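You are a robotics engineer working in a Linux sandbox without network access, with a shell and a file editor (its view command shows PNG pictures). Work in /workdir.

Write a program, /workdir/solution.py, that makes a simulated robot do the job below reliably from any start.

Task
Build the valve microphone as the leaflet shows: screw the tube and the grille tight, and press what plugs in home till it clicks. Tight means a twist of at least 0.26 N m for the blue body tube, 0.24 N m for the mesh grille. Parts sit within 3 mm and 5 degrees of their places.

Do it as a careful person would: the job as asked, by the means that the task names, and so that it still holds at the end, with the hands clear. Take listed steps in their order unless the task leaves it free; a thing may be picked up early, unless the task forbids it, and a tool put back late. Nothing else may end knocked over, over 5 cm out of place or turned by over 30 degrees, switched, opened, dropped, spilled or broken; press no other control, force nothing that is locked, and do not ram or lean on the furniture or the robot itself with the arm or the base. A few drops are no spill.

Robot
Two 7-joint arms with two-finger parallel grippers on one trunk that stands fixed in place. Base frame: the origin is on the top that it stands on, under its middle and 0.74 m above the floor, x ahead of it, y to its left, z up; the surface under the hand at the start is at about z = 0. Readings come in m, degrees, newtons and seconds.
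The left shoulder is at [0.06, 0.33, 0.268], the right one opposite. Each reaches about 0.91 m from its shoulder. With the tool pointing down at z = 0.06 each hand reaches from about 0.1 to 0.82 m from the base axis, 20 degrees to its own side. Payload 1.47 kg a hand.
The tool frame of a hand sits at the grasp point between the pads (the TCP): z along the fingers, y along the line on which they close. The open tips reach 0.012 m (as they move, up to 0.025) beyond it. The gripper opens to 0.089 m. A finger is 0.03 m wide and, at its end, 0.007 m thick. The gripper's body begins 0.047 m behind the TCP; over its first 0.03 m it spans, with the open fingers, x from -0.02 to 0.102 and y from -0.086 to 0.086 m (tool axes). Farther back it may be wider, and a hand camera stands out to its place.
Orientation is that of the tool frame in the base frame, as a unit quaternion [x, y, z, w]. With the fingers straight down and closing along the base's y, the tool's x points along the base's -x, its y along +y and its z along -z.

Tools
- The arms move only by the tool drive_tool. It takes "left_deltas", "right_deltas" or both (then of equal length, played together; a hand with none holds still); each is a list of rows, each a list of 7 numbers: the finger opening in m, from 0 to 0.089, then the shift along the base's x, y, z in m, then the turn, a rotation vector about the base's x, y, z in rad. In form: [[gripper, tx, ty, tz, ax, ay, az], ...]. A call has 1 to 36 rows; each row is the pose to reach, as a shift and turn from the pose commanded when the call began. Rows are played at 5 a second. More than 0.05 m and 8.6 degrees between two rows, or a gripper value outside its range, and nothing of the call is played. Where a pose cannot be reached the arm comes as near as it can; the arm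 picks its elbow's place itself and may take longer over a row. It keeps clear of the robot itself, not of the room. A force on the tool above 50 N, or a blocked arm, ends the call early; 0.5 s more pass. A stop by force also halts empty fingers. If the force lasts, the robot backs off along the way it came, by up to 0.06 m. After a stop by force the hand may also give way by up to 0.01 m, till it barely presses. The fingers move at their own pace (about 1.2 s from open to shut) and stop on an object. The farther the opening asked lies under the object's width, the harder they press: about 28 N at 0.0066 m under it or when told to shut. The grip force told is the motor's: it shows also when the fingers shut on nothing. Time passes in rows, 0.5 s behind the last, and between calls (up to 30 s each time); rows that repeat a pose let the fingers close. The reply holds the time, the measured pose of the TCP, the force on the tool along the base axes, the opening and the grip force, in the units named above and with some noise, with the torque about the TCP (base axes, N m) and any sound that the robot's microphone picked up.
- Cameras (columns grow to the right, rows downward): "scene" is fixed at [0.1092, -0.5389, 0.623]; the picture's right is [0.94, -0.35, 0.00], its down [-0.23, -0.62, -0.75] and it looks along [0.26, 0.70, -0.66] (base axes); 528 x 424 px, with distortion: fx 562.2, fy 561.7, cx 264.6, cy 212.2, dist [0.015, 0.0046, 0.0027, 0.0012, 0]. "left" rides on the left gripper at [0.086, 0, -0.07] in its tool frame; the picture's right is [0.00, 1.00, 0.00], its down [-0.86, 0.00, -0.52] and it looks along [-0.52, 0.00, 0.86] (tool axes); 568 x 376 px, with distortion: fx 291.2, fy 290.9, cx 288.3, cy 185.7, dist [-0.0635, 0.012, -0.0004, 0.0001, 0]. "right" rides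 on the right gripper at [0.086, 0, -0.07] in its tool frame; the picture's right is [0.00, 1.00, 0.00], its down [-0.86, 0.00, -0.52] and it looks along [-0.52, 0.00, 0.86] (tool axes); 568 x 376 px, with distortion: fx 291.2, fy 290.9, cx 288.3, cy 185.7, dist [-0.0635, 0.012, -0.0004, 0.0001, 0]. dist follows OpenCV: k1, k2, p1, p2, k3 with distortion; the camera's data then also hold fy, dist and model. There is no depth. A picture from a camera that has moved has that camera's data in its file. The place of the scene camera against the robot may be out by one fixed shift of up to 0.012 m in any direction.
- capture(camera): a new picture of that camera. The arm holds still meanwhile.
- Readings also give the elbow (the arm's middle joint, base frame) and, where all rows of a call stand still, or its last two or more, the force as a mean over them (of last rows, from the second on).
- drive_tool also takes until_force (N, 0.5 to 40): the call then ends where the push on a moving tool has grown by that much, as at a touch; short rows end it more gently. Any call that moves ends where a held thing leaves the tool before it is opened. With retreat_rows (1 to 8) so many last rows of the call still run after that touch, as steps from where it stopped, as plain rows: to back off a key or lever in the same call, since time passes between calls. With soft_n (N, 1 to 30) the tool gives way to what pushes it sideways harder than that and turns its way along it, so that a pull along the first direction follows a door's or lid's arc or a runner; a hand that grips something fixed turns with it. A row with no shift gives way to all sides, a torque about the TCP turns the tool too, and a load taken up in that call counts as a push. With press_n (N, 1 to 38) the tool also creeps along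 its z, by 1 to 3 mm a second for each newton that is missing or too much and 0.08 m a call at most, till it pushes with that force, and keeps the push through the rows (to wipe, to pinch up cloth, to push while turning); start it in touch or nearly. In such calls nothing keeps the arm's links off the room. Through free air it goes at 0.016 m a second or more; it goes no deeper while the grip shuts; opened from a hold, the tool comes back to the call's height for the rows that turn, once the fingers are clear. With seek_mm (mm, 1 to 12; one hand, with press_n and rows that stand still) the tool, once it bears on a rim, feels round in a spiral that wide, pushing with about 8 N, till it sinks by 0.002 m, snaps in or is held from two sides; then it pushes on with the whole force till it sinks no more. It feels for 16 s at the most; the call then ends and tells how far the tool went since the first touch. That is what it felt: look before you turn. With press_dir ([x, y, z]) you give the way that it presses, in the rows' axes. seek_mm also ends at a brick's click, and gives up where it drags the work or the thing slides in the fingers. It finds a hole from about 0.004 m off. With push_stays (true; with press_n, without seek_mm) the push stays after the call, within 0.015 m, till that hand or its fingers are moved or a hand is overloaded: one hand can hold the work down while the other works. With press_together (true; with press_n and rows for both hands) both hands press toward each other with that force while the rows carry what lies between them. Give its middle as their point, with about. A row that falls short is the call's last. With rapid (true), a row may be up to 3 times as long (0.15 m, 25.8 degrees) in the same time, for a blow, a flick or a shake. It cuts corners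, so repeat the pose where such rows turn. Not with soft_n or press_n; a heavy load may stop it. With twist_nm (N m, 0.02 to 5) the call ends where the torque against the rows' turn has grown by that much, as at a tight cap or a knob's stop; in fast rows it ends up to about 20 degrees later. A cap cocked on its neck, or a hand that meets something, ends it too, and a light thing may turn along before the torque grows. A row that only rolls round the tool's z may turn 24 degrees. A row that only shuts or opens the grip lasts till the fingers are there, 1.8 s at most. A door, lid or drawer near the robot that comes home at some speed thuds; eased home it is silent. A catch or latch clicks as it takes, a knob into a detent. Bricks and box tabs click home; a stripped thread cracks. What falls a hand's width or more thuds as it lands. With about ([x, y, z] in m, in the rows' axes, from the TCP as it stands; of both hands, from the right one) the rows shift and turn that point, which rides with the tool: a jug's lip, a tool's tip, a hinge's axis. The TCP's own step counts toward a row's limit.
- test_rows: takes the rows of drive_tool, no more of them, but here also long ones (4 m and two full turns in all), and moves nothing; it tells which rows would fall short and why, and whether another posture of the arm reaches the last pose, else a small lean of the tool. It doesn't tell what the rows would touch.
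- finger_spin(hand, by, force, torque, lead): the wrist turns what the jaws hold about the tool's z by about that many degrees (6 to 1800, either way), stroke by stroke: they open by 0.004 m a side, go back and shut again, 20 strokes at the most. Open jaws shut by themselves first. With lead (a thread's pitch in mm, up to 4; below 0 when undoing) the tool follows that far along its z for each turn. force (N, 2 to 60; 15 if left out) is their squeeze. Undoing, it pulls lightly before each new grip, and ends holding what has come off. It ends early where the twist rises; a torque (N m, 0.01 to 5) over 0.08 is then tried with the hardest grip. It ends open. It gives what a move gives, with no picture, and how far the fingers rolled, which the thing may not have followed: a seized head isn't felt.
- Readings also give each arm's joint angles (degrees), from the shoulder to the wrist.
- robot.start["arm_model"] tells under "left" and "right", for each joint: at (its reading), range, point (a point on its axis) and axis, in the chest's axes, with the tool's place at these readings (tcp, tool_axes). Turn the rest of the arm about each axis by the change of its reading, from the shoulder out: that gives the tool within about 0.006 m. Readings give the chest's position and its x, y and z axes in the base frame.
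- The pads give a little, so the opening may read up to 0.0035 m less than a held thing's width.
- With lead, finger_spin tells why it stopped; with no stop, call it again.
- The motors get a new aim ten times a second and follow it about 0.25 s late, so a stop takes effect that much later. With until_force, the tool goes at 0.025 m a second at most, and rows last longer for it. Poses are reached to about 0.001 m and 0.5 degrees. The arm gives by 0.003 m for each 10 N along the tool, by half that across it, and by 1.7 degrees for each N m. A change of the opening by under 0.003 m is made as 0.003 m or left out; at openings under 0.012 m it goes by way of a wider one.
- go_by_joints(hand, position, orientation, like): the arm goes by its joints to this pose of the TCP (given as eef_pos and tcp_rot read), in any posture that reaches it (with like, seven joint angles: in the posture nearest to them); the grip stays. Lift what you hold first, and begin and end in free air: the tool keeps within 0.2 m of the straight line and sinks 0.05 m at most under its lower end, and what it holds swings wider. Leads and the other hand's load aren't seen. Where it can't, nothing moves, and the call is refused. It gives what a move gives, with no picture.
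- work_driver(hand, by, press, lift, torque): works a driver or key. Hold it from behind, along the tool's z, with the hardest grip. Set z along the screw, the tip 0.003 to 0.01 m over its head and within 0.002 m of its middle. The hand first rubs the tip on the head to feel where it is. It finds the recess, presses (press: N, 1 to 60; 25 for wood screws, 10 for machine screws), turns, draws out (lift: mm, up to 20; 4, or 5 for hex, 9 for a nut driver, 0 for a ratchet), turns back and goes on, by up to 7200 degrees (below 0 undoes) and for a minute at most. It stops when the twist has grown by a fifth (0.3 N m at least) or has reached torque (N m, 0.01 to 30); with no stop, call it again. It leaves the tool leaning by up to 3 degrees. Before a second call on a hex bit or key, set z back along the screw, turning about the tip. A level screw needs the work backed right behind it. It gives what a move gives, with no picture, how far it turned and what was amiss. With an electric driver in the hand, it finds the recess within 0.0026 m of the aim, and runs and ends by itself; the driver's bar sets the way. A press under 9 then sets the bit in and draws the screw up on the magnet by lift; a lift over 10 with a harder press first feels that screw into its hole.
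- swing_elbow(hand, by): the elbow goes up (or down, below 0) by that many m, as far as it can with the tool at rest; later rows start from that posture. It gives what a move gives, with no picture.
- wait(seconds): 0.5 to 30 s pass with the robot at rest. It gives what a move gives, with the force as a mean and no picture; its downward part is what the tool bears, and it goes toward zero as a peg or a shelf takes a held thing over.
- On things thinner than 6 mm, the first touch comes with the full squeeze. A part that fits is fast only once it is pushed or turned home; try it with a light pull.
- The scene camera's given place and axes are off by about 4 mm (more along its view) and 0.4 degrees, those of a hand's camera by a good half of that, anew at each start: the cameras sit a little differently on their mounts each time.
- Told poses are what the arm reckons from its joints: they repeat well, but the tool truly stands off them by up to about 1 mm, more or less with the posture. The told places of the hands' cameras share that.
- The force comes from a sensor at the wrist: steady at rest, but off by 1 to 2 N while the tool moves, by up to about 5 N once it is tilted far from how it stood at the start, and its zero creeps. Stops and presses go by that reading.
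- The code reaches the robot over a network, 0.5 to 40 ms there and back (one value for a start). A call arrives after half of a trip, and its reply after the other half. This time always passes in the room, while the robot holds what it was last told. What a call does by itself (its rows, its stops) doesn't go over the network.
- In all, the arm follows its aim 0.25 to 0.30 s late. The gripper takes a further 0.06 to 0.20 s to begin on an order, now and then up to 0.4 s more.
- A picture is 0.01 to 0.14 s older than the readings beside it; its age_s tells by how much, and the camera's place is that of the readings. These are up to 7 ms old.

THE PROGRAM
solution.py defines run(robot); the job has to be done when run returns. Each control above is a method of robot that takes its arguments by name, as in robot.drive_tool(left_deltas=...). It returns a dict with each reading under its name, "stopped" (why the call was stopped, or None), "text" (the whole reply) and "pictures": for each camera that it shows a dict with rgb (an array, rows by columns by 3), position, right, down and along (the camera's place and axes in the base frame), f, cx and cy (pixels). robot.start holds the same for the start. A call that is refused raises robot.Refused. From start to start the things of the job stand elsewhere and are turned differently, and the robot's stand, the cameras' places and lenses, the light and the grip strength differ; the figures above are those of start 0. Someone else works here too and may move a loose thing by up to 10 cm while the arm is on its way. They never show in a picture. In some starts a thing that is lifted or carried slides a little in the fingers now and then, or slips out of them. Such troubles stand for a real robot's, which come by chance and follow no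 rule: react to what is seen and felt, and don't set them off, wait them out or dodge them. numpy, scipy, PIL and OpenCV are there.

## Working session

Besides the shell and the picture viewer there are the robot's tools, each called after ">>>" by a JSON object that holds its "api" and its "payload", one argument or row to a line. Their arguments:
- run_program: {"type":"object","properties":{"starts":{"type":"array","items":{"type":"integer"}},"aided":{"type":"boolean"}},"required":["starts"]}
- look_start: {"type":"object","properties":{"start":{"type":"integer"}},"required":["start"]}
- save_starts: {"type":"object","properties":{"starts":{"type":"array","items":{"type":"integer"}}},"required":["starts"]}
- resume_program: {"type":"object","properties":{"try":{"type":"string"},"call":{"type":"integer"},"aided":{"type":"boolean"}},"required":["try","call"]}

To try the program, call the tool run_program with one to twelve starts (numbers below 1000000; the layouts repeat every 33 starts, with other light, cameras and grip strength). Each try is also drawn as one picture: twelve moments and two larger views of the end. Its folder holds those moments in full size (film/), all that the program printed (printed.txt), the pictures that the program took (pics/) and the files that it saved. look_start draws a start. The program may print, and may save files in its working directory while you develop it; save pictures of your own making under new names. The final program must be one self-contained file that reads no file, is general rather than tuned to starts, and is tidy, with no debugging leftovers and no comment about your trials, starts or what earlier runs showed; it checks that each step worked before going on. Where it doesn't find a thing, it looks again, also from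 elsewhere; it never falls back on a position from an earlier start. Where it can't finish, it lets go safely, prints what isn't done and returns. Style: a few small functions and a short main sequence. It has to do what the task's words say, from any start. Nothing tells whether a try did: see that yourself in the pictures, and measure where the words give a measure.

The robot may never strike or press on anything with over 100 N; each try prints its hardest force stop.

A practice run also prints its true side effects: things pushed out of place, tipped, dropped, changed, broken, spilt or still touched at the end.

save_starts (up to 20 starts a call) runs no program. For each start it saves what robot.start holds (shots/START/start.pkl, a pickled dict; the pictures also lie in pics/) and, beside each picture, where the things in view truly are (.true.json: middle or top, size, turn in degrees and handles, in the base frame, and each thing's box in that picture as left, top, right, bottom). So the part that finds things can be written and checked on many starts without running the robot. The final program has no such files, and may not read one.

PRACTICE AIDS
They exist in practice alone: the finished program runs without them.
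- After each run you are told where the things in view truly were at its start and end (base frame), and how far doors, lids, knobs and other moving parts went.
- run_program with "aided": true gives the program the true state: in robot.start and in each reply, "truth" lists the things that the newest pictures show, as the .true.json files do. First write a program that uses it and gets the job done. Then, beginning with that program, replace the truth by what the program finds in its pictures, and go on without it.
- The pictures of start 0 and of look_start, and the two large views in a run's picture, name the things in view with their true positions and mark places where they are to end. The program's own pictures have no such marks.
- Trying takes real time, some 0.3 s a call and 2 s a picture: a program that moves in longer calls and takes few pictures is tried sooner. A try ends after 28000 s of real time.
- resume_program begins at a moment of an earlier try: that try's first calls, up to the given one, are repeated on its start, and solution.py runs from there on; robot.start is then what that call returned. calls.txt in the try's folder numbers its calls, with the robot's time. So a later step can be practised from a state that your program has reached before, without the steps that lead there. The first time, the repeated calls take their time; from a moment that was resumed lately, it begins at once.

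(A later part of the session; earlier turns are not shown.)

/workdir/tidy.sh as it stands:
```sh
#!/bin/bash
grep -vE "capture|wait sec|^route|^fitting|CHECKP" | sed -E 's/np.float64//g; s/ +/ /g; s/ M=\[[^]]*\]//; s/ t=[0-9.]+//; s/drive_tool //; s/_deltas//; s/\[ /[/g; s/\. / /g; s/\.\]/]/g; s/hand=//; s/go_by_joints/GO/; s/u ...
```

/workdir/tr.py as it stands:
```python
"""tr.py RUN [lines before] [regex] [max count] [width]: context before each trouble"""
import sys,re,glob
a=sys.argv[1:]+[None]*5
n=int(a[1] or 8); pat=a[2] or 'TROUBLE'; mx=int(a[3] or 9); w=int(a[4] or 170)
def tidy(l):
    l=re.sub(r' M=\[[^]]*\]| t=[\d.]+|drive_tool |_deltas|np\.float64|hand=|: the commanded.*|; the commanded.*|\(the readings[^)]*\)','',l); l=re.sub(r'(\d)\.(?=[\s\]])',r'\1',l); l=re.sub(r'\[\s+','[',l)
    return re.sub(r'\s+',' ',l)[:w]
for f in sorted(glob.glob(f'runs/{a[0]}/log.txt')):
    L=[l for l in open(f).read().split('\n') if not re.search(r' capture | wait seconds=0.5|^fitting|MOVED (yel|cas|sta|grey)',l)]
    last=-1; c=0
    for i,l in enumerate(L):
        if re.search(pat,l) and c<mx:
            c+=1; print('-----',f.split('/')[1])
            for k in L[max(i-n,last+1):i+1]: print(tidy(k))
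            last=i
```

```bash
cd /workdir && cat src/70_taking.py
```

```text
# ---------------------------------------------------------------- taking parts

BETWEEN_ARMS = (1.2, 1.2, 1.2, 0.3, 0.3, 0.3)


def note(*words):
    pass


def checkpoint(label):
    pass


def take_stock(bench):
    """Surveys the table and finds everything that rests on it."""
    views = []
    for hand in bench.hands[::-1]:
        seen = bench.survey(hand)
        if hand.mount is EYE:
            hand.calibrate(seen)
        views += seen
    bench.surveys += 1
    for name in FLAT:
        bench.places[name], merit = search(name, views, bench.places)
        note("found", name, merit, bench.places[name])
    if merit < STILL:
        raise Trouble("the base doesn't show")
    bench.places["base"] = turn_base(bench.places["base"], views, bench.built())
    bench.clutter.update(views, bench.shapes())
    for name in SHAPES:
        if name in SEATS and name not in bench.fitted and name not in [hand.load for hand in bench.hands]:
            hints = [bench.places["base"] @ seat_of(name) @ shift(z=0.002)] if name == bench.next_part() else []
            bench.places[name], merit = search(name, views, bench.poses(), TABLE, hints, partial(bench.suspicion, name))
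            note("found", name, merit, bench.places[name])
    bench.clutter.update([], bench.shapes())


def is_round(name):
    return name not in FLAT_GRIPS


def fitting_costs(bench, hand, name):
    """For each kind of grasp, how hard it would be for this hand to bring the part to its place, at worst by a new hold."""
    grasps = list({(g.kind, *np.round(g.pose[:2, 1], 3)): g for g in top_grasps(name)[::-1]}.values())
    poses = shift(z=FALLS.get(name, PRESSED)) @ bench.places["base"] @ seat_of(name) @ np.array([g.pose for g in grasps])
    openings = np.array([np.clip(g.opening, g.width - 0.004, g.width + 0.007) for g in grasps])
    cost = bench.effort(hand, poses, openings, (0, 0.02, 0.06), [name], way=UP)
    return {g.kind: min(RISKY, *(c for c, h in zip(cost, grasps) if h.kind == g.kind)) for g in grasps}


def as_grasped(name, T):
    """A resting part's pose, turned within its symmetry to how its grasps count it."""
    if "ring" in name and way_of(T) == 2:
        return T @ shift(z=0.0065) @ turn("x", 180)
    return frame(T[:3, 3], T[:3, 2], UP) if name in SIDE_GRIPS and way_of(T) == 1 else T


def choose_grasp(bench, name, hands, fitting):
    """The cheapest way to take a resting part: the hand and the grasp."""
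    T = as_grasped(name, bench.places[name])
    way = way_of(T) * (name in SIDE_GRIPS)
    grasps = (top_grasps, side_grasps, foot_grasps)[way](name) + loose_grasps(name)
    poses, openings = T @ np.array([g.pose for g in grasps]), np.array([g.opening for g in grasps])
    cost = np.array([g.cost for g in grasps]) + 2 * (1 + poses[:, 2, 2]) + NEVER * (poses[:, 2, 2] > 0.05 - 0.4 * (way_of(T) > 0))
    easiest = {hand: min(g.cost + fitting[hand][g.kind] for g in top_grasps(name)) for hand in bench.hands}
    choices = []
    for hand in hands:
        turning = 0.3 * norm(steps_to(hand.pose[None], poses)[:, 3:], axis=1) * (len(hands) == 1)
        onward = [min(easiest.values()) + sum(2 + 2 * (width == g.width) for part, width in bench.tried if part == name) if g.kind == "loose"
                  else easiest[hand.other] if way else fitting[hand][g.kind] for g in grasps]
        best, least = cheapest(cost + turning + onward, lambda k: bench.effort(hand, poses[k], openings[k], (0, 0.015, 0.04, 0.08), [name]))
        if best is not None:
            choices.append((least + norm(T[:3, 3] - hand.arm.points[0]), hand, grasps[best]))
    if not choices:
        bench.missed.append((name, T))
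        raise Trouble(f"no hand reaches the {name}")
    note("choices", name, *[(c[1].side, round(c[0], 2), round(c[2].cost, 2), c[2].kind, round(c[2].width / MM)) for c in choices])
    return min(choices, key=lambda choice: choice[0])[1:]


def fetch(bench, name):
    """Gives the hand that holds the part as it is needed for fitting, and the part's seat."""
    for _ in range(3):
        fitting = {hand: fitting_costs(bench, hand, name) for hand in bench.hands}
        note("fitting", *[(h.side, round(float(min(f.values())), 1)) for h, f in fitting.items()])
        hand = next((hand for hand in bench.hands if hand.load), None) or pick(bench, name, fitting)
        if not hand.loose:
            if name in SIDE_GRIPS and hand.held[2, 2] > -0.6 and min(fitting[hand.other].values()) < RISKY:
                hand = hand_over(bench, hand, fitting[hand.other])
            seat = choose_seat(bench, hand)
            if seat is not None:
                return hand, seat
        put_down(bench, hand, fitting)
    raise Trouble(f"no hand can bring the {name} to its place")


def put_down(bench, hand, fitting=None):
    """Sets what the hand holds down in the open, where it is easy to take again for fitting, and lets go of it."""
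    name = hand.load
    low = min([hand.pose[2, 3] - 0.03] + [skin(s, 0.005)[:, 2].min() for s in hand.carried()])
    middle = middle_of(hand.carried() or hand.shapes()[:2])
    spots = np.array([shift(x, y, 0.01 - low) @ turn("z", yaw) @ shift(*-middle[:2]) @ hand.pose
                      for x, y, yaw in product(np.arange(0.2, 0.46, 0.02), np.arange(-0.46, 0.5, 0.02), range(0, 360, 45))])
    ground = apply(spots @ inv(hand.pose), middle[None])[:, 0] * [1, 1, 0] + 0.005 * UP
    things = [s for s in bench.shapes() if s.half[:2].min() < 0.09]
    rims = Solid([bar("wood", 210, width, 0, 9, (209, width - 1), axes=bench.places[n]) for n, width in zip(BOARDS, (210, 250))])
    room = np.minimum(np.minimum(Solid(things).distance(ground), bench.clutter.distance(ground)), rims.distance(ground) + 0.02)
    retakes = retaking(name, hand.pose @ hand.held) if fitting else []

    def efforts(k):
        again = [bench.effort(h, spots[k] @ inv(hand.pose) @ pose, g.opening, (0, 0.04)) + (fitting[h][g.kind] if g.kind in fitting[h]
                 else min(fitting[h.other].values())) for h in bench.hands for g, pose in retakes]
        return bench.effort(hand, spots[k], hand.opening, (0.01, 0.05), way=UP) + np.min(again or [0], axis=0).clip(max=2 * RISKY)

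    bench.park(hand.other)
    best, _ = cheapest(3 * crowding(room[:, None], 0.08) + 3 * np.abs(ground[:, 1]), efforts)
    note("put down", name, _, spots[best][:3, 3], room[best])
    if best is not None:
        bench.travel(hand, spots[best], 0.05, UP)
    hand.move(shift(z=-hand.pose[2, 3]) @ hand.pose, 0.003, until_force=3)
    place = hand.pose @ hand.held
    hand.release(0.005)
    if name:
        bench.places[name] = place
    bench.rise(hand)


def retaking(name, T):
    """A few of the best grasps for a part that comes to rest at this pose, each with its pose of the tool."""
    T = as_grasped(name, T)
    grasps = (top_grasps, side_grasps, foot_grasps)[way_of(T) * (name in SIDE_GRIPS)](name)
    sound = sorted((g for g in grasps if abs((T @ g.pose)[2, 1]) < 0.2 and (T @ g.pose)[2, 2] < -0.6), key=lambda g: -g.cost)
    distinct = {tuple(np.round((T @ g.pose)[:2, 0] * 0.8)): g for g in sound}
    return [(g, T @ g.pose) for g in sorted(distinct.values(), key=lambda g: g.cost)[:4]]


def search_near(bench, name, views, reach):
    middle = apply(bench.places[name], middle_of(SHAPES[name])[None])[:, :2]
    return search(name, views, bench.poses(), middle + [[-reach], [reach]], (), partial(bench.suspicion, name))


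def look_for(bench, hand, name, approach):
    """Finds a part near where it was, from above and aside of the way that the hand will come. Gives the view."""
    sights = apply(bench.places[name], RANDOM.choice(surface(name)[0], 24)) + 0.003 * UP
    bench.park(hand.other)
    bench.vantage(hand, sights, lambda ways: 4 * np.abs(ways @ approach - 0.8), (0.21, 0.25), (50, 65, 80), bench.shapes([name]))
    view = hand.look()
    T, merit = search_near(bench, name, [view], 0.12)
    note("looked for", name, merit, T)
    if merit < (SURE if has_moved(name, bench.places[name], T) else STILL):
        bench.missed.append((name, bench.places[name]))
        raise Trouble(f"the {name} is not where it was")
    bench.places[name] = T
    return view


def approach(bench, hand, name, grasp, back):
    """Brings the hand to so far behind a grasp, with the fingers set for it. Gives the part's pose as the grasp counts it."""
    T = as_grasped(name, bench.places[name])
    hand.set_grip(min(hand.grip, grasp.opening))
    bench.travel(hand, T @ grasp.pose, back)
    hand.set_grip(grasp.opening)
    return T


def close_in(bench, name, fitting):
    """Brings a hand close over a part, looking at it on the way. Gives the hand and the grasp, or None if the part was moved."""
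    hand, grasp = choose_grasp(bench, name, bench.hands, fitting)
    views = [look_for(bench, hand, name, (as_grasped(name, bench.places[name]) @ grasp.pose @ CAMERA)[:3, 2])]
    for hands, back in ((bench.hands, 0.08), (None, 0.03)):
        hand, grasp = choose_grasp(bench, name, hands or [hand], fitting)
        bench.park(hand.other)
        approach(bench, hand, name, grasp, back)
        if Solid(bench.shapes([name])).hides(apply(bench.places[name], studs(name)), (hand.pose @ CAMERA)[:3, 3]).mean() > 0.7:
            continue
        views.append(hand.look())
        T, merit = settle(name, bench.places[name], views[-1:], bench.poses())
        moved = has_moved(name, bench.places[name], T)
        if merit < (SURE if moved else STILL) or moved and not hands:
            note("moved", name, merit, T)
            hand.glide(hand.pose @ shift(z=back - 0.09))
            return None
        if moved:
            views, bench.places[name] = views[-1:], T
        bench.places[name], both = search_near(bench, name, views, 0.05) if hands else settle(name, bench.places[name], views, bench.poses())
        note("seen", name, merit, both, len(views), bench.places[name], T)
    return hand, grasp


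def pick(bench, name, fitting):
    """Takes a part from where it rests, and gives the hand that holds it."""
    choice = close_in(bench, name, fitting) or close_in(bench, name, fitting)
    if not choice:
        raise Trouble(f"the {name} is not where it was")
    hand, grasp = choice
    T = approach(bench, hand, name, grasp, 0.02)
    bench.missed.append((name, T))
    bench.tried += [(name, grasp.width)] * (grasp.kind == "loose")
    hand.take(name, T, grasp)
    del bench.places[name], bench.missed[-1]
    hand.move(shift(z=0.03) @ hand.pose if way_of(T) == 0 else hand.pose @ shift(z=-0.03), 0.005, until_force=15)
    bench.rise(hand)
    feel_load(hand, [hand.look()])
    return hand


def feel_load(hand, views, others=()):
    """Finds how the part sits between the fingers."""
    pivot, doubt = hand.slack()
    T, found = refit(placed(SHAPES[hand.load], hand.held), hand.pose, views, doubt, hand.shapes()[:8] + list(others), pivot)
    note("in hand", hand.load, found, T @ hand.held, hand.pose @ hand.held, colour_match(hand.load, 0, (T @ hand.held)[None], views)[0])
    if found > 0.25:
        hand.held = inv(hand.pose) @ T @ hand.held
    if hand.load == "rubber ring" and colour_match(hand.load, 0, (hand.pose @ hand.held)[None], views)[0] < 0.15:
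        hand.load = None
        raise Trouble("the rubber ring is not on the fingers")


def hand_over(bench, giver, fitting):
    """Passes a part to the other hand, which takes it by its top end, and gives that hand."""
    taker, name = giver.other, giver.load
    part = giver.held = frame(giver.held[:3, 3], giver.held[:3, 2], UP if abs(giver.held[2, 2]) < 0.8 else EYE[0, :3])
    solid, grasps = Solid(gripper(giver.opening) + gripper(giver.loosened(0.01))), top_grasps(name)

    def closeness(grasp):
        points, margin = cloud(round(grasp.opening / MM))
        room = solid.distance(apply(part @ grasp.pose, points))
        return crowding(room[None] + 0.001, margin)[0] + 1 - (part @ grasp.pose)[2, 0]

    grasp = grasps[cheapest(np.array([g.cost + fitting[g.kind] - 1 for g in grasps]), lambda k: [closeness(grasps[i]) for i in k])[0]]
    between = part @ grasp.pose
    pair = frame(between[:3, 3], UP - between[:3, 2], UP + between[:3, 2] + 0.01 * between[:3, 0])
    spots = np.array([shift(x, y, z) @ turn("z", bearing) @ frame([0, 0, 0], [0, -giver.sign, 0], -UP) @ turn("z", lean) @ inv(pair)
                      for x, y, z, bearing, lean in product((0.26, 0.32, 0.38), np.arange(-0.16, 0.25, 0.08), (0.09, 0.13, 0.17, 0.22),
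                                                            (-30, 0, 30), (0, -30, 30))])

    def efforts(k):
        return (bench.effort(giver, spots[k], giver.opening, (0, 0.03, 0.06), spare=0.025)
                + bench.effort(taker, spots[k] @ between, grasp.opening, (0, 0.03, 0.06, 0.1), spare=0.025)
                + crowding(bench.room(giver, apply(spots[k] @ part, surface(name)[0][::20])), 0.04))

    best, cost = cheapest(12 * spots[:, 2, 3] + 3 * np.abs(spots[:, 1, 3]), efforts)
    note("hand over", name, closeness(grasp), grasp.kind, cost, spots[best][:3, 3])
    bench.travel(giver, spots[best])
    taker.set_grip(grasp.opening)
    own, views = giver.look(), []
    feel_load(giver, [own])
    for back in (0.08, 0.025):
        bench.travel(taker, giver.pose @ giver.held @ grasp.pose, back)
        views.append(taker.look())
    T = sight_load(giver, own, views)
    bench.travel(taker, T @ grasp.pose, 0.015)
    taker.take(name, T, grasp)
    giver.release(0.01)
    giver.glide(giver.pose @ shift(z=-0.06))
    feel_load(taker, [taker.look()])
    bench.park(giver)
    return taker


def sight_load(holder, own, views):
    """Where the other arm has to expect the held part, from the holder's view and from the other arm's."""
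    shapes, tips = placed(SHAPES[holder.load], holder.held), fingers(holder.opening)
    pivot, doubt = holder.slack()

    def part(x):
        return about(pivot, x[:6])

    def tool(x):
        return nudge(holder.pose, x[6:])

    near = placed(tips, holder.pose)
    targets = [(own, shapes, lambda x: inv(own.pose) @ holder.pose @ part(x), own.fingers)]
    for v in views:
        targets.append((v, shapes, lambda x, v=v: inv(v.pose) @ tool(x) @ part(x), v.fingers + near))
        targets.append((v, tips[:2], lambda x, v=v: inv(v.pose) @ tool(x), v.fingers + near[2:] + placed(shapes, holder.pose)))
    x, found = align(targets, spans(doubt, BETWEEN_ARMS))
    note("sight load", found, x[:3] / MM, np.degrees(x[3:6]), x[6:9] / MM)
    return tool(x) @ part(x) @ holder.held
```

```bash
cd /workdir && cat src/80_fitting.py
```

```text
# ---------------------------------------------------------------- fitting parts

# Where each part's lower end comes to sit on the base, and the height at which it meets what takes it, in mm.
SEATS = {
    "transformer": (-11.3, -7.6, 77.5, 84), "capacitor": (-9.85, 9.1, 77.5, 84), "valve": (12.65, 0, 77.5, 84),
    "circuit board": (0, 0, 77.6, 84), "rubber ring": (0, 0, 62, 77.6), "tube": (0, 0, 68, 77.6),
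    "brass ring": (0, 0, 148, 164), "capsule": (0, 0, 166, 173.6), "grille": (0, 0, 154, 164),
    "post": (56.6, 0, 14.4, 35.3), "pop screen": (56.6, 0, 124.4, 139.4),
}
FALLS = {"rubber ring": 0.072}  # it is let go over the valve, which the fingers inside it can't pass
PRESSED = -0.003  # a hand that presses comes so much lower than what it holds


def seat_of(name):
    return shift(*np.array(SEATS[name][:3]) * MM)


def choose_seat(bench, hand):
    """The held part's place on the base, rolled so that the hand has most room there, or None if it has too little."""
    name = hand.load
    seats = np.array([seat_of(name) @ turn("z", roll) for roll in (ROUND if is_round(name) else (0, 180))])
    poses = tool_at(bench, hand, seats, FALLS.get(name, PRESSED))
    cost = bench.effort(hand, poses, hand.loosened(0.0035), (0, 0.01, 0.03, 0.06), way=UP, spare=0.004)
    note("seat", name, np.sort(cost)[:3])
    return seats[cost.argmin()] if cost.min() < NEVER else None


def tool_at(bench, hand, seat, height):
    """The tool's pose that holds the part so high over its seat."""
    return shift(z=height) @ bench.places["base"] @ seat @ inv(hand.held)


def height_over(bench, hand, seat):
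    return (hand.pose @ hand.held - bench.places["base"] @ seat)[2, 3]


def depth_of(name):
    """How far a part goes down after it meets what takes it."""
    return (SEATS[name][3] - SEATS[name][2]) * MM


def relate(bench, hand, own):
    """Corrects how the part sits in the hand and where the base stands for that hand, from its own view and the other hand's."""
    watch, built = hand.other.look(), bench.built()
    base, _ = refit(built, bench.places["base"], [own, watch], (2, 2, 1, 0, 0, 1.5), hand.shapes()[:8] + hand.carried())
    bare = [view.beside(built, fit(built, base, [view], (1, 1, 1, 0, 0, 1), hand.shapes()[:8] + hand.carried(), (4, 2))[0], hand.shapes()[:8])
            for view in (own, watch)]
    feel_load(hand, bare, placed(built, base))
    load = placed(SHAPES[hand.load], hand.held)
    pivot, doubt = hand.slack()

    def part(x):
        return hand.pose @ about(pivot, x[:6])

    def stand(x):
        return base @ about(shift(z=0.08), x[6:12])

    targets = []
    for view, beside in zip((own, watch), bare):
        def camera(x, view=view):
            return inv(nudge(view.pose, x[12:] * (view is watch)))
        screen = view.fingers + hand.shapes()[:8] * (view is watch)
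        targets += [(beside, load, lambda x, camera=camera: camera(x) @ part(x), screen + placed(built, base)),
                    (view, built, lambda x, camera=camera: camera(x) @ stand(x), screen + hand.carried())]
    x, found = align(targets, spans(doubt, (1.5, 1.5, 1, 0.2, 0.2, 1.5), BETWEEN_ARMS), (6, 3, 2, 2))
    note("relate", hand.load, found, x[:3] / MM, np.degrees(x[3:6]), (stand(x) - bench.places["base"])[:3, 3] / MM, np.degrees(x[9:12]), x[12:15] / MM, part(x) @ hand.held)
    if found[::2].max() < 0.15 or found[1::2].max() < 0.25:
        raise Trouble(f"the {hand.load} or the base doesn't show where it should")
    hand.held, bench.places["base"] = inv(hand.pose) @ part(x) @ hand.held, stand(x)


def present(bench, hand, seat):
    """Holds the part true just over its place, with the other hand watching from the side."""
    name = hand.load
    low = FALLS.get(name, depth_of(name)) + 0.006
    tops = [(s.pose[2, 3] + norm(s.half * s.pose[2, :3], 1)) for s in bench.built() if norm(s.pose[:2, 3] - seat[:2, 3]) < 0.03]
    high = max(max(tops) - seat[2, 3] + 0.012, low + 0.006)
    bench.park(hand.other)
    bench.travel(hand, tool_at(bench, hand, seat, low), high - low, UP)
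    own, lowered = hand.look(), placed(hand.body(), shift(z=low - high))
    foot = RANDOM.choice(surface(name)[0][surface(name)[0][:, 2] < 0.018], 16)
    bench.vantage(hand.other, apply(bench.places["base"] @ seat, foot) + (low - 0.005) * UP,
                  lambda ways: 7 * (1 - np.abs(ways @ hand.pose[:3, 1])) ** 2 - ways[:, 2], (0.14, 0.18, 0.23, 0.29), (12, 25, 40, 55),
                  bench.shapes() + lowered[:12], placed(lowered, shift(z=-0.01)))
    relate(bench, hand, own)
    hand.move(tool_at(bench, hand, seat, high), 0.005)
    hand.glide(tool_at(bench, hand, seat, low), 4)
    relate(bench, hand, hand.look())
    hand.move_exactly(tool_at(bench, hand, seat, low - 0.003))


def enter(bench, hand, seat):
    """Lowers the part into or over what takes it. Where it comes to stand on the rim, it slides round in a spiral."""
    name = hand.load
    hand.tare()
    hand.move(tool_at(bench, hand, seat, -0.002), 0.001, rest=0, until_force=3)
    hand.call("wait", seconds=0.5)
    note("entered", name, height_over(bench, hand, seat) / MM, hand.pose @ hand.held)
    inside = min(depth_of(name) - 0.0018, max(height_over(bench, hand, seat) - 0.0015, depth_of(name) - max(0.003, 0.3 * depth_of(name))))
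    angles = np.sqrt(17.5 * np.arange(60))
    steps = list(np.diff(0.08 * MM * angles * np.exp(1j * angles)))
    for count in range(90):
        if hand.clicked or height_over(bench, hand, seat) < inside:
            note("sought", name, count, len(steps), height_over(bench, hand, seat) / MM, hand.pose @ hand.held)
            return hand.ease(2)
        step = steps.pop(0) if steps and hand.push() > 1.5 else 0
        hand.slide(2.8, step.real, step.imag)
    raise Trouble(f"the {name} did not go in")


def press_home(bench, hand, seat):
    """Pushes a plug in, harder and harder, till it clicks."""
    for _ in range(60):
        if not hand.clicked and hand.push() < 32 and height_over(bench, hand, seat) > -0.005:
            hand.bear(hand.push() + 5)
    note("pressed", hand.load, hand.push(), height_over(bench, hand, seat) / MM, hand.pose @ hand.held)
    hand.ease()
    if not hand.clicked:
        raise Trouble(f"the {hand.load} did not click home")
    hand.release(0.0035)


def lay_down(bench, hand, seat):
    """Sets a part down on its shoulder or its thread."""
    for _ in range(15):
        if hand.push() < 5 and height_over(bench, hand, seat) > -0.002:
            hand.bear(hand.push() + 4)
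    note("laid", hand.load, hand.push(), height_over(bench, hand, seat) / MM, hand.pose @ hand.held)
    hand.ease()
    if height_over(bench, hand, seat) > 0.004 + 0.003 * (hand.load in THREADED):
        raise Trouble(f"the {hand.load} did not go down")
    hand.release(0.004)


def let_fall(bench, hand, seat):
    """Lets the rubber ring slide off the fingers and down over the head."""
    hand.move_exactly(tool_at(bench, hand, seat, FALLS[hand.load]))
    hand.release(0.0035)
    hand.look()
    hand.other.look()
    note("fell", "rubber ring", bench.places["base"] @ seat)


def straddle(bench, hand, grip, opening):
    """Brings the open fingers to a grip on the base or on what it bears, which is given in the base's frame."""
    bench.park(hand.other)
    hand.set_grip(opening)
    bench.travel(hand, bench.places["base"] @ grip, 0.06)
    find_base(bench, hand)
    hand.glide(bench.places["base"] @ grip)
    hand.move_exactly(bench.places["base"] @ grip)


def find_base(bench, hand):
    T, found = refit(bench.built(), bench.places["base"], [hand.look()], (1.5, 1.5, 0.3, 0, 0, 1.5))
    note("base", found, (T - bench.places["base"])[:3, 3] / MM, T)
    if found < 0.25:
        raise Trouble("the base or a part on it is not where it was")
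    bench.places["base"] = T


def tighten(bench, name):
    """Takes a part that stands on its thread along its axis, and screws it tight."""
    grasps = [g for g in top_grasps(name) if g.cost == 0]
    poses, opening = bench.poses()[name] @ np.array([g.pose for g in grasps]), grasps[0].width + 0.014

    def cost(hand):
        wrist = hand.arm.solve(poses)[0][:, 6] ** 2
        return bench.effort(hand, poses, opening, (0, 0.06), [name]) + 0.5 * wrist + norm((hand.pose - poses[0])[:3, 3])

    hand = min(bench.hands, key=lambda hand: cost(hand).min())
    straddle(bench, hand, bench.fitted[name] @ grasps[cost(hand).argmin()].pose, opening)
    for _ in range(3):
        reply = hand.call("finger_spin", hand=hand.side, by=1100, force=25, torque=0.34, lead=1.3)
        hand.grip = hand.opening
        if reply["stopped"]:
            break
    hand.set_grip(opening)
    bench.rise(hand)
    hand.look()
    note("spun", name, bench.poses()[name]); note("base", bench.places["base"])
    if "rose to the torque" not in reply["text"]:
        raise Trouble(f"the {name} did not get tight")


def hardship(bench, T):
    """How hard the hardest of the remaining parts would be to fit if the base stood at this pose."""
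    trial, costs = copy(bench), []
    trial.places, trial.fitted = {"base": T}, dict(bench.fitted)
    while name := trial.next_part():
        costs += [min(min(fitting_costs(trial, hand, name).values()) for hand in bench.hands)]
        trial.fitted[name] = seat_of(name)
    return max(costs)


def best_slide(bench):
    """The shift of the base that makes fitting easiest, and keeps its foot clear of all else."""
    things = Solid(bench.shapes(["base", *bench.fitted]))
    slides = np.array([turn("z", bearing) @ shift(x=length) @ turn("z", -bearing) for length in (0.02, 0.038) for bearing in range(-90, 91, 30)])
    feet = apply(slides @ bench.places["base"], skin(SHAPES["base"][0], 0.005)).reshape(-1, 3)
    room = np.minimum(things.distance(feet), bench.clutter.distance(feet)).reshape(len(slides), -1)
    cost = 2 * crowding(room, 0.015) + 20 * norm(slides[:, :3, 3], axis=1)
    return slides[cheapest(cost, lambda k: [hardship(bench, slides[i] @ bench.places["base"]) for i in k])[0]]


def slide_base(bench, slide):
    """Takes the base by its head, if a hand gets at that, and slides it over the table."""
    grasps = [g for g in top_grasps("base") if g.opening > g.width + 0.01]
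    poses, opening = bench.places["base"] @ np.array([g.pose for g in grasps]), grasps[0].opening
    costs = [bench.effort(hand, poses, opening, (0, 0.06)) + bench.effort(hand, slide @ poses, opening, (0, 0.06), ["base", *bench.fitted])
             + [g.cost for g in grasps] for hand in bench.hands]
    side, best = np.unravel_index(np.argmin(costs), np.shape(costs))
    note("slide", slide[:2, 3] / MM, hardship(bench, slide @ bench.places["base"]), np.min(costs, axis=1), grasps[best].kind)
    if costs[side][best] < NEVER:
        hand = bench.hands[side]
        straddle(bench, hand, grasps[best].pose, opening)
        start = hand.pose
        hand.set_grip(grasps[best].width - 0.011)
        hand.move(slide @ start, 0.002, until_force=25)
        hand.release(0.012)
        bench.places["base"] = bench.judged = shift(*(hand.pose - start)[:2, 3]) @ bench.places["base"]
        bench.rise(hand)
        find_base(bench, hand)


def make_room(bench):
    """Slides the base a little where it is found too close to the robot for some part to be fitted with ease."""
    if norm((bench.places["base"] - bench.judged)[:2, 3]) > 0.015 and not any(hand.load for hand in bench.hands):
        if len(bench.hands[0].mishaps) < 3 and len(bench.fitted) < 4 and hardship(bench, bench.places["base"]) > 4:
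            slide_base(bench, best_slide(bench))
        bench.judged = bench.places["base"]
```

```bash
cd /workdir && python tr.py 038_start19 14 TROUBLE 3 190
```

```text
----- 038_start19
 #193 go_by_joints left -> p=[288.7 417.1 120.2] F=[1.9 -0.1 1.1] w=33.7 g=0.1 q=[-28 0 -4 138 12 82 117] dq=0 
 #194 go_by_joints left -> p=[275.1 390.8 101.2] F=[2.2 -0.2 1.1] w=33.7 g=0.1 q=[0 5 -26 139 11 82 128] dq=0 
 #195 go_by_joints left -> p=[261.4 377.7 92.1] F=[2.2 -0.5 1.1] w=33.7 g=0.0 q=[28 10 -47 139 10 84 139] dq=1 
 #196 go_by_joints left -> p=[257.2 374.1 98 ] F=[2 -0.5 0.8] w=33.7 g=0.1 q=[56 14 -69 140 9 84 150] dq=1 
 #197 go_by_joints left -> p=[267.4 368 119.8] F=[1.6 -0.3 0.4] w=33.7 g=0.0 q=[85 23 -92 140 11 86 158] dq=4 
 #198 go_by_joints left -> p=[266.9 367.7 85.3] F=[1.4 -0.2 0.6] w=33.7 g=0.1 q=[72 21 -77 142 11 80 160] dq=1 
 #199 left=3x[54.6 0 0 0 0 0 0 ] -> p=[267 367.7 85.3] F=[1.39 -0.31 0.7 ] w=54.4 g=0.0 
seen capacitor 0.79 0.79 2 c=[198.8 370.2 5.4] tilt=91.0 c=[198.6 370 5.2] tilt=90.0 TRUE [198 371 6] tilt=90 yaw=-91.0
choices capacitor ('left', (10.06), 8.25, 'loose', 43)
 #202 left=6x[54.6 -34.86 0.92 -35.36 0.6 -0.09 -0.15] until_force=8 -> p=[232.3 368.7 50.5] F=[1.7 -0.2 0.4] w=54.4 g=0.1 
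seen capacitor 0.82 0.81 3 c=[198.8 370 5.3] tilt=90.8 c=[198.8 370 5.1] tilt=90.0 TRUE [198 371 6] tilt=90 yaw=-91.0
 #205 left=3x[54.6 -7.38 0.45 -7.78 -0.16 0.07 -0.03] until_force=8 -> p=[225.2 369.4 41.9] F=[1.4 -0.6 0.5] w=54.4 g=0.1 
 #206 left=11x[54.6 -14.31 0.1 -13.23 -0.16 0.07 -0.03] until_force=3.5 -> p=[210.6 369.6 28.8] F=[1.6 -0.3 0.7] w=54.4 g=0.1 
 #207 left=3x[31.6 0 0 0 0 0 0 ] -> p=[210.7 369.5 29.1] F=[1.81 -0.37 1.13] w=36.0 g=15.6 
TROUBLE the fingers did not close on the capacitor as they should
----- 038_start19
 #1159 left=4x[0 -0.06 -0.03 -0.29 -0.01 0.01 -0 ] -> p=[216.1 199.4 132 ] F=[-0.85 0.04 -1.32] w=8.0 g=27.7 
 #1160 left=4x[0 -0.06 -0.03 -0.3 -0.01 0.01 -0 ] -> p=[216.2 199.4 132 ] F=[-0.83 0.06 -1.29] w=8.0 g=27.8 
 #1161 left=4x[0 -0.06 -0.03 -0.29 -0.01 0.01 -0 ] -> p=[216.2 199.4 130.8] F=[-0.75 0.13 -1.36] w=8.0 g=27.5 
 #1162 left=4x[0 -0.13 0.03 -0.77 -0.01 0.03 -0 ] -> p=[216.2 199.4 130.8] F=[-0.74 0.14 -1.32] w=8.0 g=28.1 
 #1163 left=4x[0 -0.13 0.04 -0.77 -0.01 0.03 -0 ] -> p=[216.2 199.1 130.3] F=[-0.72 -0.61 1.53] w=8.0 g=28.1 
 #1164 left=4x[0 -0.1 -0.21 -0.76 -0.04 0.02 -0.02] -> p=[216 198.7 130.3] F=[-0.71 -0.38 2.59] w=8.0 g=28.1 
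 #1165 left=4x[0 -0.1 -0.14 -0.76 -0.03 0.03 -0.01] -> p=[216.1 198.3 129.9] F=[-0.86 -0.63 5.49] w=8.0 g=27.4 
 #1166 left=4x[0 -0.12 -0.22 -0.76 -0.04 0.03 -0.02] -> p=[215.9 198.3 129.5] F=[-0.66 -1.3 8.75] w=8.0 g=28.2 
pressed post 10.15 -5.10 c=[218.3 221.6 72.2] tilt=0.8 TRUE [221 242 75] tilt=19 yaw=85.0
 #1167 left=4x[0 0.36 -0.62 1.59 -0.05 -0.08 -0.02] -> p=[216 198.5 129.6] F=[-0.48 0.27 3.53] w=8.0 g=28.4 
 #1168 left=4x[0 0.19 -0.05 0.77 0.01 -0.04 0 ] -> p=[216.4 198 130.2] F=[-0.8 1.18 0.39] w=8.0 g=28.2 
 #1169 left=4x[0 0.01 0.3 0.26 0.04 -0 0.02] -> p=[216.4 197.7 130.3] F=[-0.76 0.93 0.47] w=8.0 g=27.3 
 #1170 left=4x[0 0.03 0.21 0.28 0.03 -0.01 0.01] -> p=[215.9 198.4 130.6] F=[-0.28 -0.42 0.09] w=8.0 g=27.8 
 #1171 left=4x[0 0.17 -0.25 0.25 -0.03 -0.02 -0.01] -> p=[215.9 198.5 130.6] F=[-0.49 -0.04 -0.71] w=8.0 g=28.6 
TROUBLE the post did not click home
----- 038_start19
choices post ('left', (9.34), 2.17, (7.8, -45), 8)
 #1244 left=3x[19.8 0 0 0 0 0 0 ] -> p=[286.9 5 114.9] F=[-0.84 0.16 -0.33] w=20.1 g=0.1 
route [0.77 0.09 0 ] 128
 #1245 go_by_joints left -> p=[307.5 -47.6 227.3] F=[-0.6 0 -0.5] w=20.1 g=0.0 q=[56 -2 8 120 -17 65 -44] dq=0 
 #1246 go_by_joints left -> p=[273.9 -15.1 200.7] F=[0 0.3 0.1] w=20.1 g=0.0 q=[52 -5 5 126 3 66 -15] dq=0 
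 #1247 go_by_joints left -> p=[244.7 -5.8 195.2] F=[0.7 0.2 0.6] w=20.1 g=0.1 q=[47 -9 3 133 23 66 15] dq=0 
 #1248 go_by_joints left -> p=[280.1 -36.5 225.4] F=[1.5 0.2 1.1] w=20.1 g=0.0 q=[42 -12 1 136 44 57 48] dq=1 
 #1249 go_by_joints left -> p=[342.9 -36.2 260.6] F=[1.5 0 1.6] w=20.1 g=0.0 q=[37 -15 -0 140 64 49 81] dq=2 
 #1250 go_by_joints left -> p=[370.1 3.9 154.4] F=[1.4 0.1 1.4] w=20.1 g=0.1 q=[37 -6 -1 146 77 36 62] dq=1 
 #1251 left=3x[19.8 -0.56 -7.3 -7.23 0.24 -0.16 0.17] until_force=8 -> p=[368.5 -3.3 146.8] F=[1.6 0.2 1.7] w=20.1 g=0.0 
seen post 0.30 0.36 3 c=[369.4 -48 71.8] tilt=0.2 c=[369.2 -50.1 71.5] tilt=0.2 TRUE [316 76 12] tilt=97 yaw=161.0
 #1254 left=2x[19.8 1 -7.36 -6.54 -0.01 0.59 -0.23] until_force=8 -> p=[369.7 -11 139.7] F=[1.7 0.3 1.7] w=20.1 g=0.1 
 #1255 left=11x[19.8 -0.2 -13.75 -13.54 -0.26 -0.14 0.34] until_force=3.5 -> p=[369.6 -24.6 127.2] F=[1.6 0.3 1.5] w=20.1 g=0.1 
 #1256 left=3x[0 0 0 0 0 0 0] -> p=[369.6 -24.5 127.1] F=[1.69 0.3 1.62] w=0.0 g=22.1 
TROUBLE the fingers did not close on the post as they should
```

View /workdir/runs/038_start19/film.png

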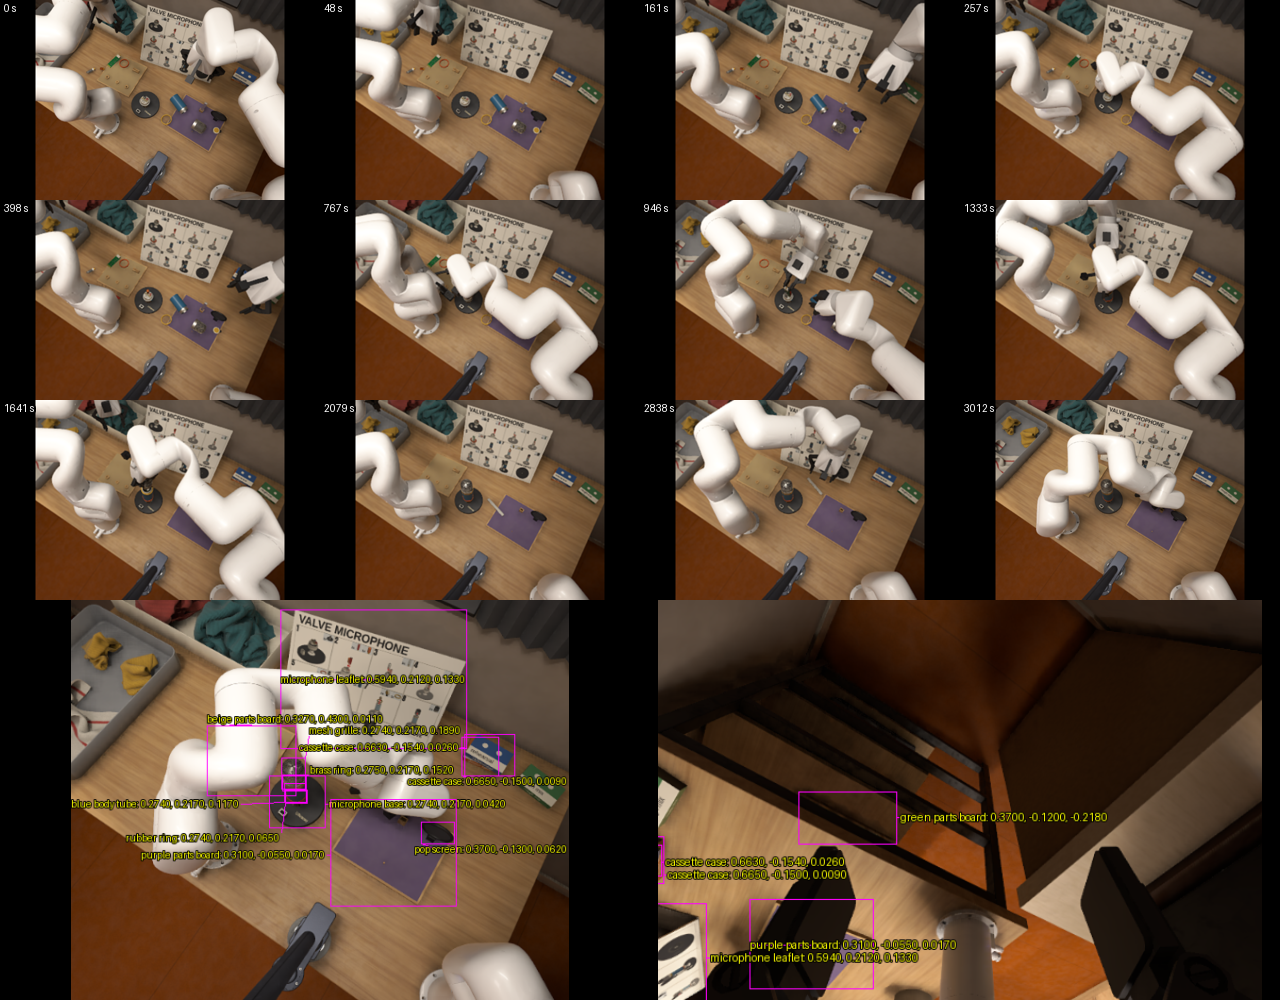

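```bash
cd /workdir && grep -n "DONE grille" runs/038_start19/log.txt; awk '/spun grille/{f=1} f' runs/038_start19/log.txt | grep -v "^ #" | grep -v "^fitting\|^route\|MOVED (yel" | ./tidy.sh 200 | head -70
```

```text
1449:DONE grille c=[275.1 216.3 186.7] tilt=0.5 TRUE [274. 217. 191.] tilt=0 yaw=-104.0
spun grille c=[275.1 216.5 186.6] tilt=0.5 TRUE [274 217 189] tilt=0 yaw=-120.0
base c=[275.4 217.8 41.6] tilt=0.5 TRUE [274 217 42] tilt=0 yaw=-97.0
choices post ('left', (8.45), 2.17, (7.8, 45), 8) ('right', (8.99), 2.17, (7.8, 45), 8)
 #1095 right=3x[67 -0.11 -0.16 10 0 0 0 ] uf=8 -> p=[274.8 216.5 251.8] F=[1 1.4 -1.2] w=66.0 g=0.1 
 #1096 GO right -> p=[314.4 303.3 327.7] F=[1.1 1.3 -1.4] w=66.0 g=0.1 q=[60 21 9 83 -4 50 40] dq=1 
 #1097 GO right -> p=[347.3 352.9 446.6] F=[1.8 0.4 -1.4] w=66.0 g=0.0 q=[67 20 0 80 -0 28 53] dq=0 
 #1098 GO right -> p=[495.5 98.9 365.4] F=[1.3 1 -1.3] w=66.0 g=0.0 q=[44 5 -5 100 22 48 111] dq=1 
 #1099 GO right -> p=[468.1 -94.7 338 ] F=[1.5 0.6 -1.1] w=66.0 g=0.0 q=[21 -10 -9 120 44 69 170] dq=2 
 #1100 GO right -> p=[320 -139.6 322.4] F=[1.3 0.1 -0.5] w=66.0 g=0.0 q=[15 -25 -4 131 34 90 103] dq=0 
 #1101 GO right -> p=[181 -207.5 301.9] F=[1.4 0 -0.3] w=66.0 g=0.0 q=[12 -40 -2 142 23 110 37] dq=1 
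 #1102 GO right -> p=[361.5 -402.1 318.8] F=[1.1 0.9 -1 ] w=66.0 g=0.0 q=[-21 -20 -1 121 11 95 19] dq=0 
 #1103 GO right -> p=[333.6 -723.3 331 ] F=[0.8 1.2 -1.4] w=66.0 g=0.1 q=[-50 0 -5 100 0 80 -0] dq=5 
vantage left 1.56 [0.03 -0.08 0.19] 0.00
 #1104 GO left -> p=[334.3 722.1 330.9] F=[0.4 0.2 -0.1] w=72.8 g=0.0 q=[-36 -0 -20 100 0 80 -0] dq=20 
 #1105 GO left -> p=[425.1 490.7 279.1] F=[1.5 -0.1 0.8] w=72.8 g=0.1 q=[-22 3 -8 104 10 95 12] dq=11 
 #1106 GO left -> p=[382.2 274.4 270.7] F=[2.3 -0.3 1.2] w=72.8 g=0.1 q=[-9 5 4 109 19 109 24] dq=2 
 #1107 GO left -> p=[418.6 134.4 201.4] F=[0.6 0.1 0.6] w=72.8 g=0.1 q=[19 4 4 115 11 79 1] dq=1 
 #1108 GO left -> p=[374.3 -54.7 185.9] F=[0 0.3 0 ] w=72.8 g=0.1 q=[48 4 2 121 2 49 -21] dq=2 
looked for post 0.73 c=[369.3 -46.9 71.2] tilt=0.2 TRUE [370 -47 72] tilt=0 yaw=-90.0
choices post ('left', (8.47), 2.17, (7.8, 45), 8) ('right', (8.99), 2.17, (7.8, 45), 8)
 #1111 left=3x[19.8 0 0 0 0 0 0 ] -> p=[373.9 -56.1 186 ] F=[0.02 0.33 0.03] w=19.2 g=0.2 
 #1112 GO left -> p=[374.3 -56.4 220.4] F=[0 0.2 0.1] w=19.2 g=0.1 q=[48 2 2 118 2 55 -21] dq=0 
 #1113 GO left -> p=[359.5 -16.5 217.6] F=[1.1 0.1 0.6] w=19.2 g=0.0 q=[44 -9 -4 133 31 48 -62] dq=3 
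 #1114 GO left -> p=[368.7 32.8 219.9] F=[1.6 0.5 1.3] w=19.2 g=0.1 q=[35 -19 -4 148 61 42 -103] dq=0 
 #1115 GO left -> p=[368.5 32.8 182 ] F=[1.6 0.3 1.5] w=19.2 g=0.0 q=[36 -14 -5 149 68 39 -111] dq=1 
seen post 0.81 0.80 2 c=[369.6 -47.2 71.3] tilt=0.2 c=[369.8 -47.5 71.1] tilt=0.2 TRUE [370 -47 72] tilt=0 yaw=-90.0
choices post ('left', (8.46), 2.17, (7.8, 45), 8)
 #1118 left=7x[19.8 1.21 -35.83 -35.39 0.14 -0.1 -0.96] uf=8 -> p=[369.4 -3.6 146.7] F=[1.7 0.1 1.5] w=19.2 g=0.0 
seen post 0.75 0.89 3 c=[369.7 -47.3 71.3] tilt=0.2 c=[369.8 -47.2 71 ] tilt=0.2 TRUE [370 -47 72] tilt=0 yaw=-90.0
 #1121 left=2x[19.8 1.03 -6.8 -6.91 -0.24 -0.01 -1.02] uf=8 -> p=[371.2 -10.1 139.5] F=[1.9 0.3 1.1] w=19.2 g=0.1 
 #1122 left=11x[19.8 -1.01 -14.21 -13.78 -0.09 0.12 0.16] uf=3.5 -> p=[369.8 -24.3 126.2] F=[1.8 0.3 1.2] w=19.2 g=0.1 
 #1123 left=3x[0 0 0 0 0 0 0] -> p=[369.8 -24.3 126.1] F=[1.72 0.37 1.34] w=8.0 g=27.4 
 #1124 left=8x[0 0 0 30 0 0 0] uf=15 -> p=[369.8 -24.4 156.1] F=[1.7 0.3 0.7] w=8.0 g=28.1 
 #1125 left=2x[0 0 0 3.48 0 0 0 ] uf=8 -> p=[369.7 -24.5 159.9] F=[1.8 0.3 0.9] w=8.0 g=28.0 
in hand post 0.57 c=[369.7 -30.1 96.2] tilt=16.1 c=[369.6 -47.5 104.9] tilt=0.2 -0.14 TRUE [370 -47 95] tilt=0 yaw=-91.0
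seat post [13.34 100 ]
 #1128 left=3x[0 0.17 7.08 7.06 0 0 0 ] uf=8 -> p=[370.2 -16.7 166.4] F=[1.6 0 1 ] w=8.0 g=28.2 
 #1129 GO left -> p=[412.4 2.6 249.5] F=[1.8 0.2 1.2] w=8.0 g=27.8 q=[36 -12 -4 138 60 42 -115] dq=1 
 #1130 GO left -> p=[303.1 -28.7 235.9] F=[0.7 0.4 0 ] w=8.0 g=27.5 q=[52 -14 -4 134 22 53 -61] dq=1 
 #1131 GO left -> p=[294.7 -12.4 350.6] F=[0.4 -0.2 0.1] w=8.0 g=27.9 q=[47 -21 4 120 9 70 -8] dq=2 
 #1132 GO left -> p=[235.2 78.7 210.6] F=[-0.5 0 -0.9] w=8.0 g=28.1 q=[57 -11 4 130 -7 84 78] dq=3 
 #1133 GO left -> p=[215.3 192.1 173.2] F=[-0.7 0.2 -1.6] w=8.0 g=27.6 q=[64 0 6 139 -23 100 164] dq=5 
 #1134 left=2x[0 1.16 8.42 -4.47 -0.42 0.1 0.14] uf=8 -> p=[216.8 200.6 168.4] F=[-0.7 0.2 -1.4] w=8.0 g=28.2 
vantage right 3.55 [0.18 -0.22 0.06] 0.00
 #1137 GO right -> p=[335.4 -723 380.1] F=[0.8 1.8 -1.4] w=66.0 g=0.1 q=[-49 1 -6 91 0 88 -0] dq=0 
 #1138 GO right -> p=[489.4 -538.2 366.4] F=[1 1.4 -1.7] w=66.0 g=0.0 q=[-36 1 5 94 12 87 20] dq=9 
 #1139 GO right -> p=[539.7 -309.7 362.9] F=[1.1 1.2 -1.3] w=66.0 g=0.1 q=[-24 1 15 97 23 86 40] dq=18 
 #1140 GO right -> p=[443.5 37 416.4] F=[1.3 0.3 -1.5] w=66.0 g=0.0 q=[23 2 2 96 47 81 78] dq=3 
 #1141 GO right -> p=[331.7 88.8 115.9] F=[1.6 -0.2 -0.9] w=66.0 g=0.0 q=[35 18 5 122 57 57 50] dq=3 
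in hand post 0.43 c=[218.7 222.3 110.4] tilt=0.9 c=[219.1 222.8 109.6] tilt=0.1 0.18 TRUE [222 243 114] tilt=18 yaw=84.0
relate post [0.51 0.4 0.34 0.59] [-0.01 0.04 0.07] [0.05 0.13 0.11] [-1.03 -0.91 0.7 ] [0.13 -0.07 -0.11] [0.53 -0.43 -0.15] c=[218.7 222.5 110.4] tilt=0.9 TRUE [222 243 114] tilt=18 yaw=84.0
 #1144 left=2x[0 -0.75 -1.53 -0.67 0.91 -0.74 1.51] -> p=[215.8 199.1 168.5] F=[-0.7 0.4 -1.5] w=8.0 g=28.0 
 #1145 left=2x[0 0.05 -0.73 -5.97 0.05 0.12 -0.18] uf=4 -> p=[216.3 198.2 162.3] F=[-0.7 0.3 -1.6] w=8.0 g=28.0 
in hand post 0.42 c=[218.1 221.6 104.9] tilt=0.9 c=[218.6 221.8 104 ] tilt=0.5 0.20 TRUE [221 242 108] tilt=19 yaw=86.0
relate post [0.52 0.41 0.38 0.6 ] [0.17 0.08 -0.18] [-0.07 0.1 -0.19] [0.03 -0.33 0.12] [0.12 0.02 -0.37] [0.46 -0.38 -0.15] c=[218.4 221.6 105.2] tilt=1.0 TRUE [221 242 108] tilt=19 yaw=86.0
 #1150 left=3x[0 -0.53 1.14 -3.66 -0.71 -0.02 -0.51] -> p=[215.6 199 158.8] F=[-0.77 0.32 -1.59] w=8.0 g=27.9 
 #1151 left=2x[0 0.1 0.2 -0.04 0 -0.1 -0 ] -> p=[215.6 199 158.8] F=[-0.7 0.3 -1.4] w=8.0 g=28.4 
 #1152 left=2x[0 0.1 0.2 -0.04 0 -0.1 -0 ] -> p=[215.6 199 158.8] F=[-0.9 0.2 -1.4] w=8.0 g=27.5 
 #1153 left=2x[0 0.1 0.2 -0.04 0 -0.1 -0 ] -> p=[215.1 199.8 158.8] F=[-0.7 0 -1.5] w=8.0 g=27.3 
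 #1155 left=26x[0 0.67 -0.46 -25.86 -0.16 0.25 -0.05] uf=3 -> p=[216.1 199.5 133 ] F=[-0.7 0.4 -1.5] w=8.0 g=28.2 
entered post -1.90 c=[218.4 222 75.4] tilt=0.2 TRUE [221 242 78] tilt=18 yaw=85.0
sought post 0 59 -1.90 c=[218.4 222 75.4] tilt=0.2 TRUE [221 242 78] tilt=18 yaw=85.0
 #1157 left=4x[0 -0.03 -0.01 -0.31 -0.01 0.01 -0 ] -> p=[216.1 199.4 132 ] F=[-0.82 0.08 -1.38] w=8.0 g=27.8 
 #1158 left=4x[0 -0.06 -0.02 -0.3 -0.01 0.01 -0 ] -> p=[216.2 199.4 132 ] F=[-0.84 0.04 -1.3 ] w=8.0 g=27.8 
 #1159 left=4x[0 -0.06 -0.03 -0.29 -0.01 0.01 -0 ] -> p=[216.1 199.4 132 ] F=[-0.85 0.04 -1.32] w=8.0 g=27.7 
 #1160 left=4x[0 -0.06 -0.03 -0.3 -0.01 0.01 -0 ] -> p=[216.2 199.4 132 ] F=[-0.83 0.06 -1.29] w=8.0 g=27.8 
 #1161 left=4x[0 -0.06 -0.03 -0.29 -0.01 0.01 -0 ] -> p=[216.2 199.4 130.8] F=[-0.75 0.13 -1.36] w=8.0 g=27.5 
 #1162 left=4x[0 -0.13 0.03 -0.77 -0.01 0.03 -0 ] -> p=[216.2 199.4 130.8] F=[-0.74 0.14 -1.32] w=8.0 g=28.1 
 #1163 left=4x[0 -0.13 0.04 -0.77 -0.01 0.03 -0 ] -> p=[216.2 199.1 130.3] F=[-0.72 -0.61 1.53] w=8.0 g=28.1 
 #1164 left=4x[0 -0.1 -0.21 -0.76 -0.04 0.02 -0.02] -> p=[216 198.7 130.3] F=[-0.71 -0.38 2.59] w=8.0 g=28.1 
```

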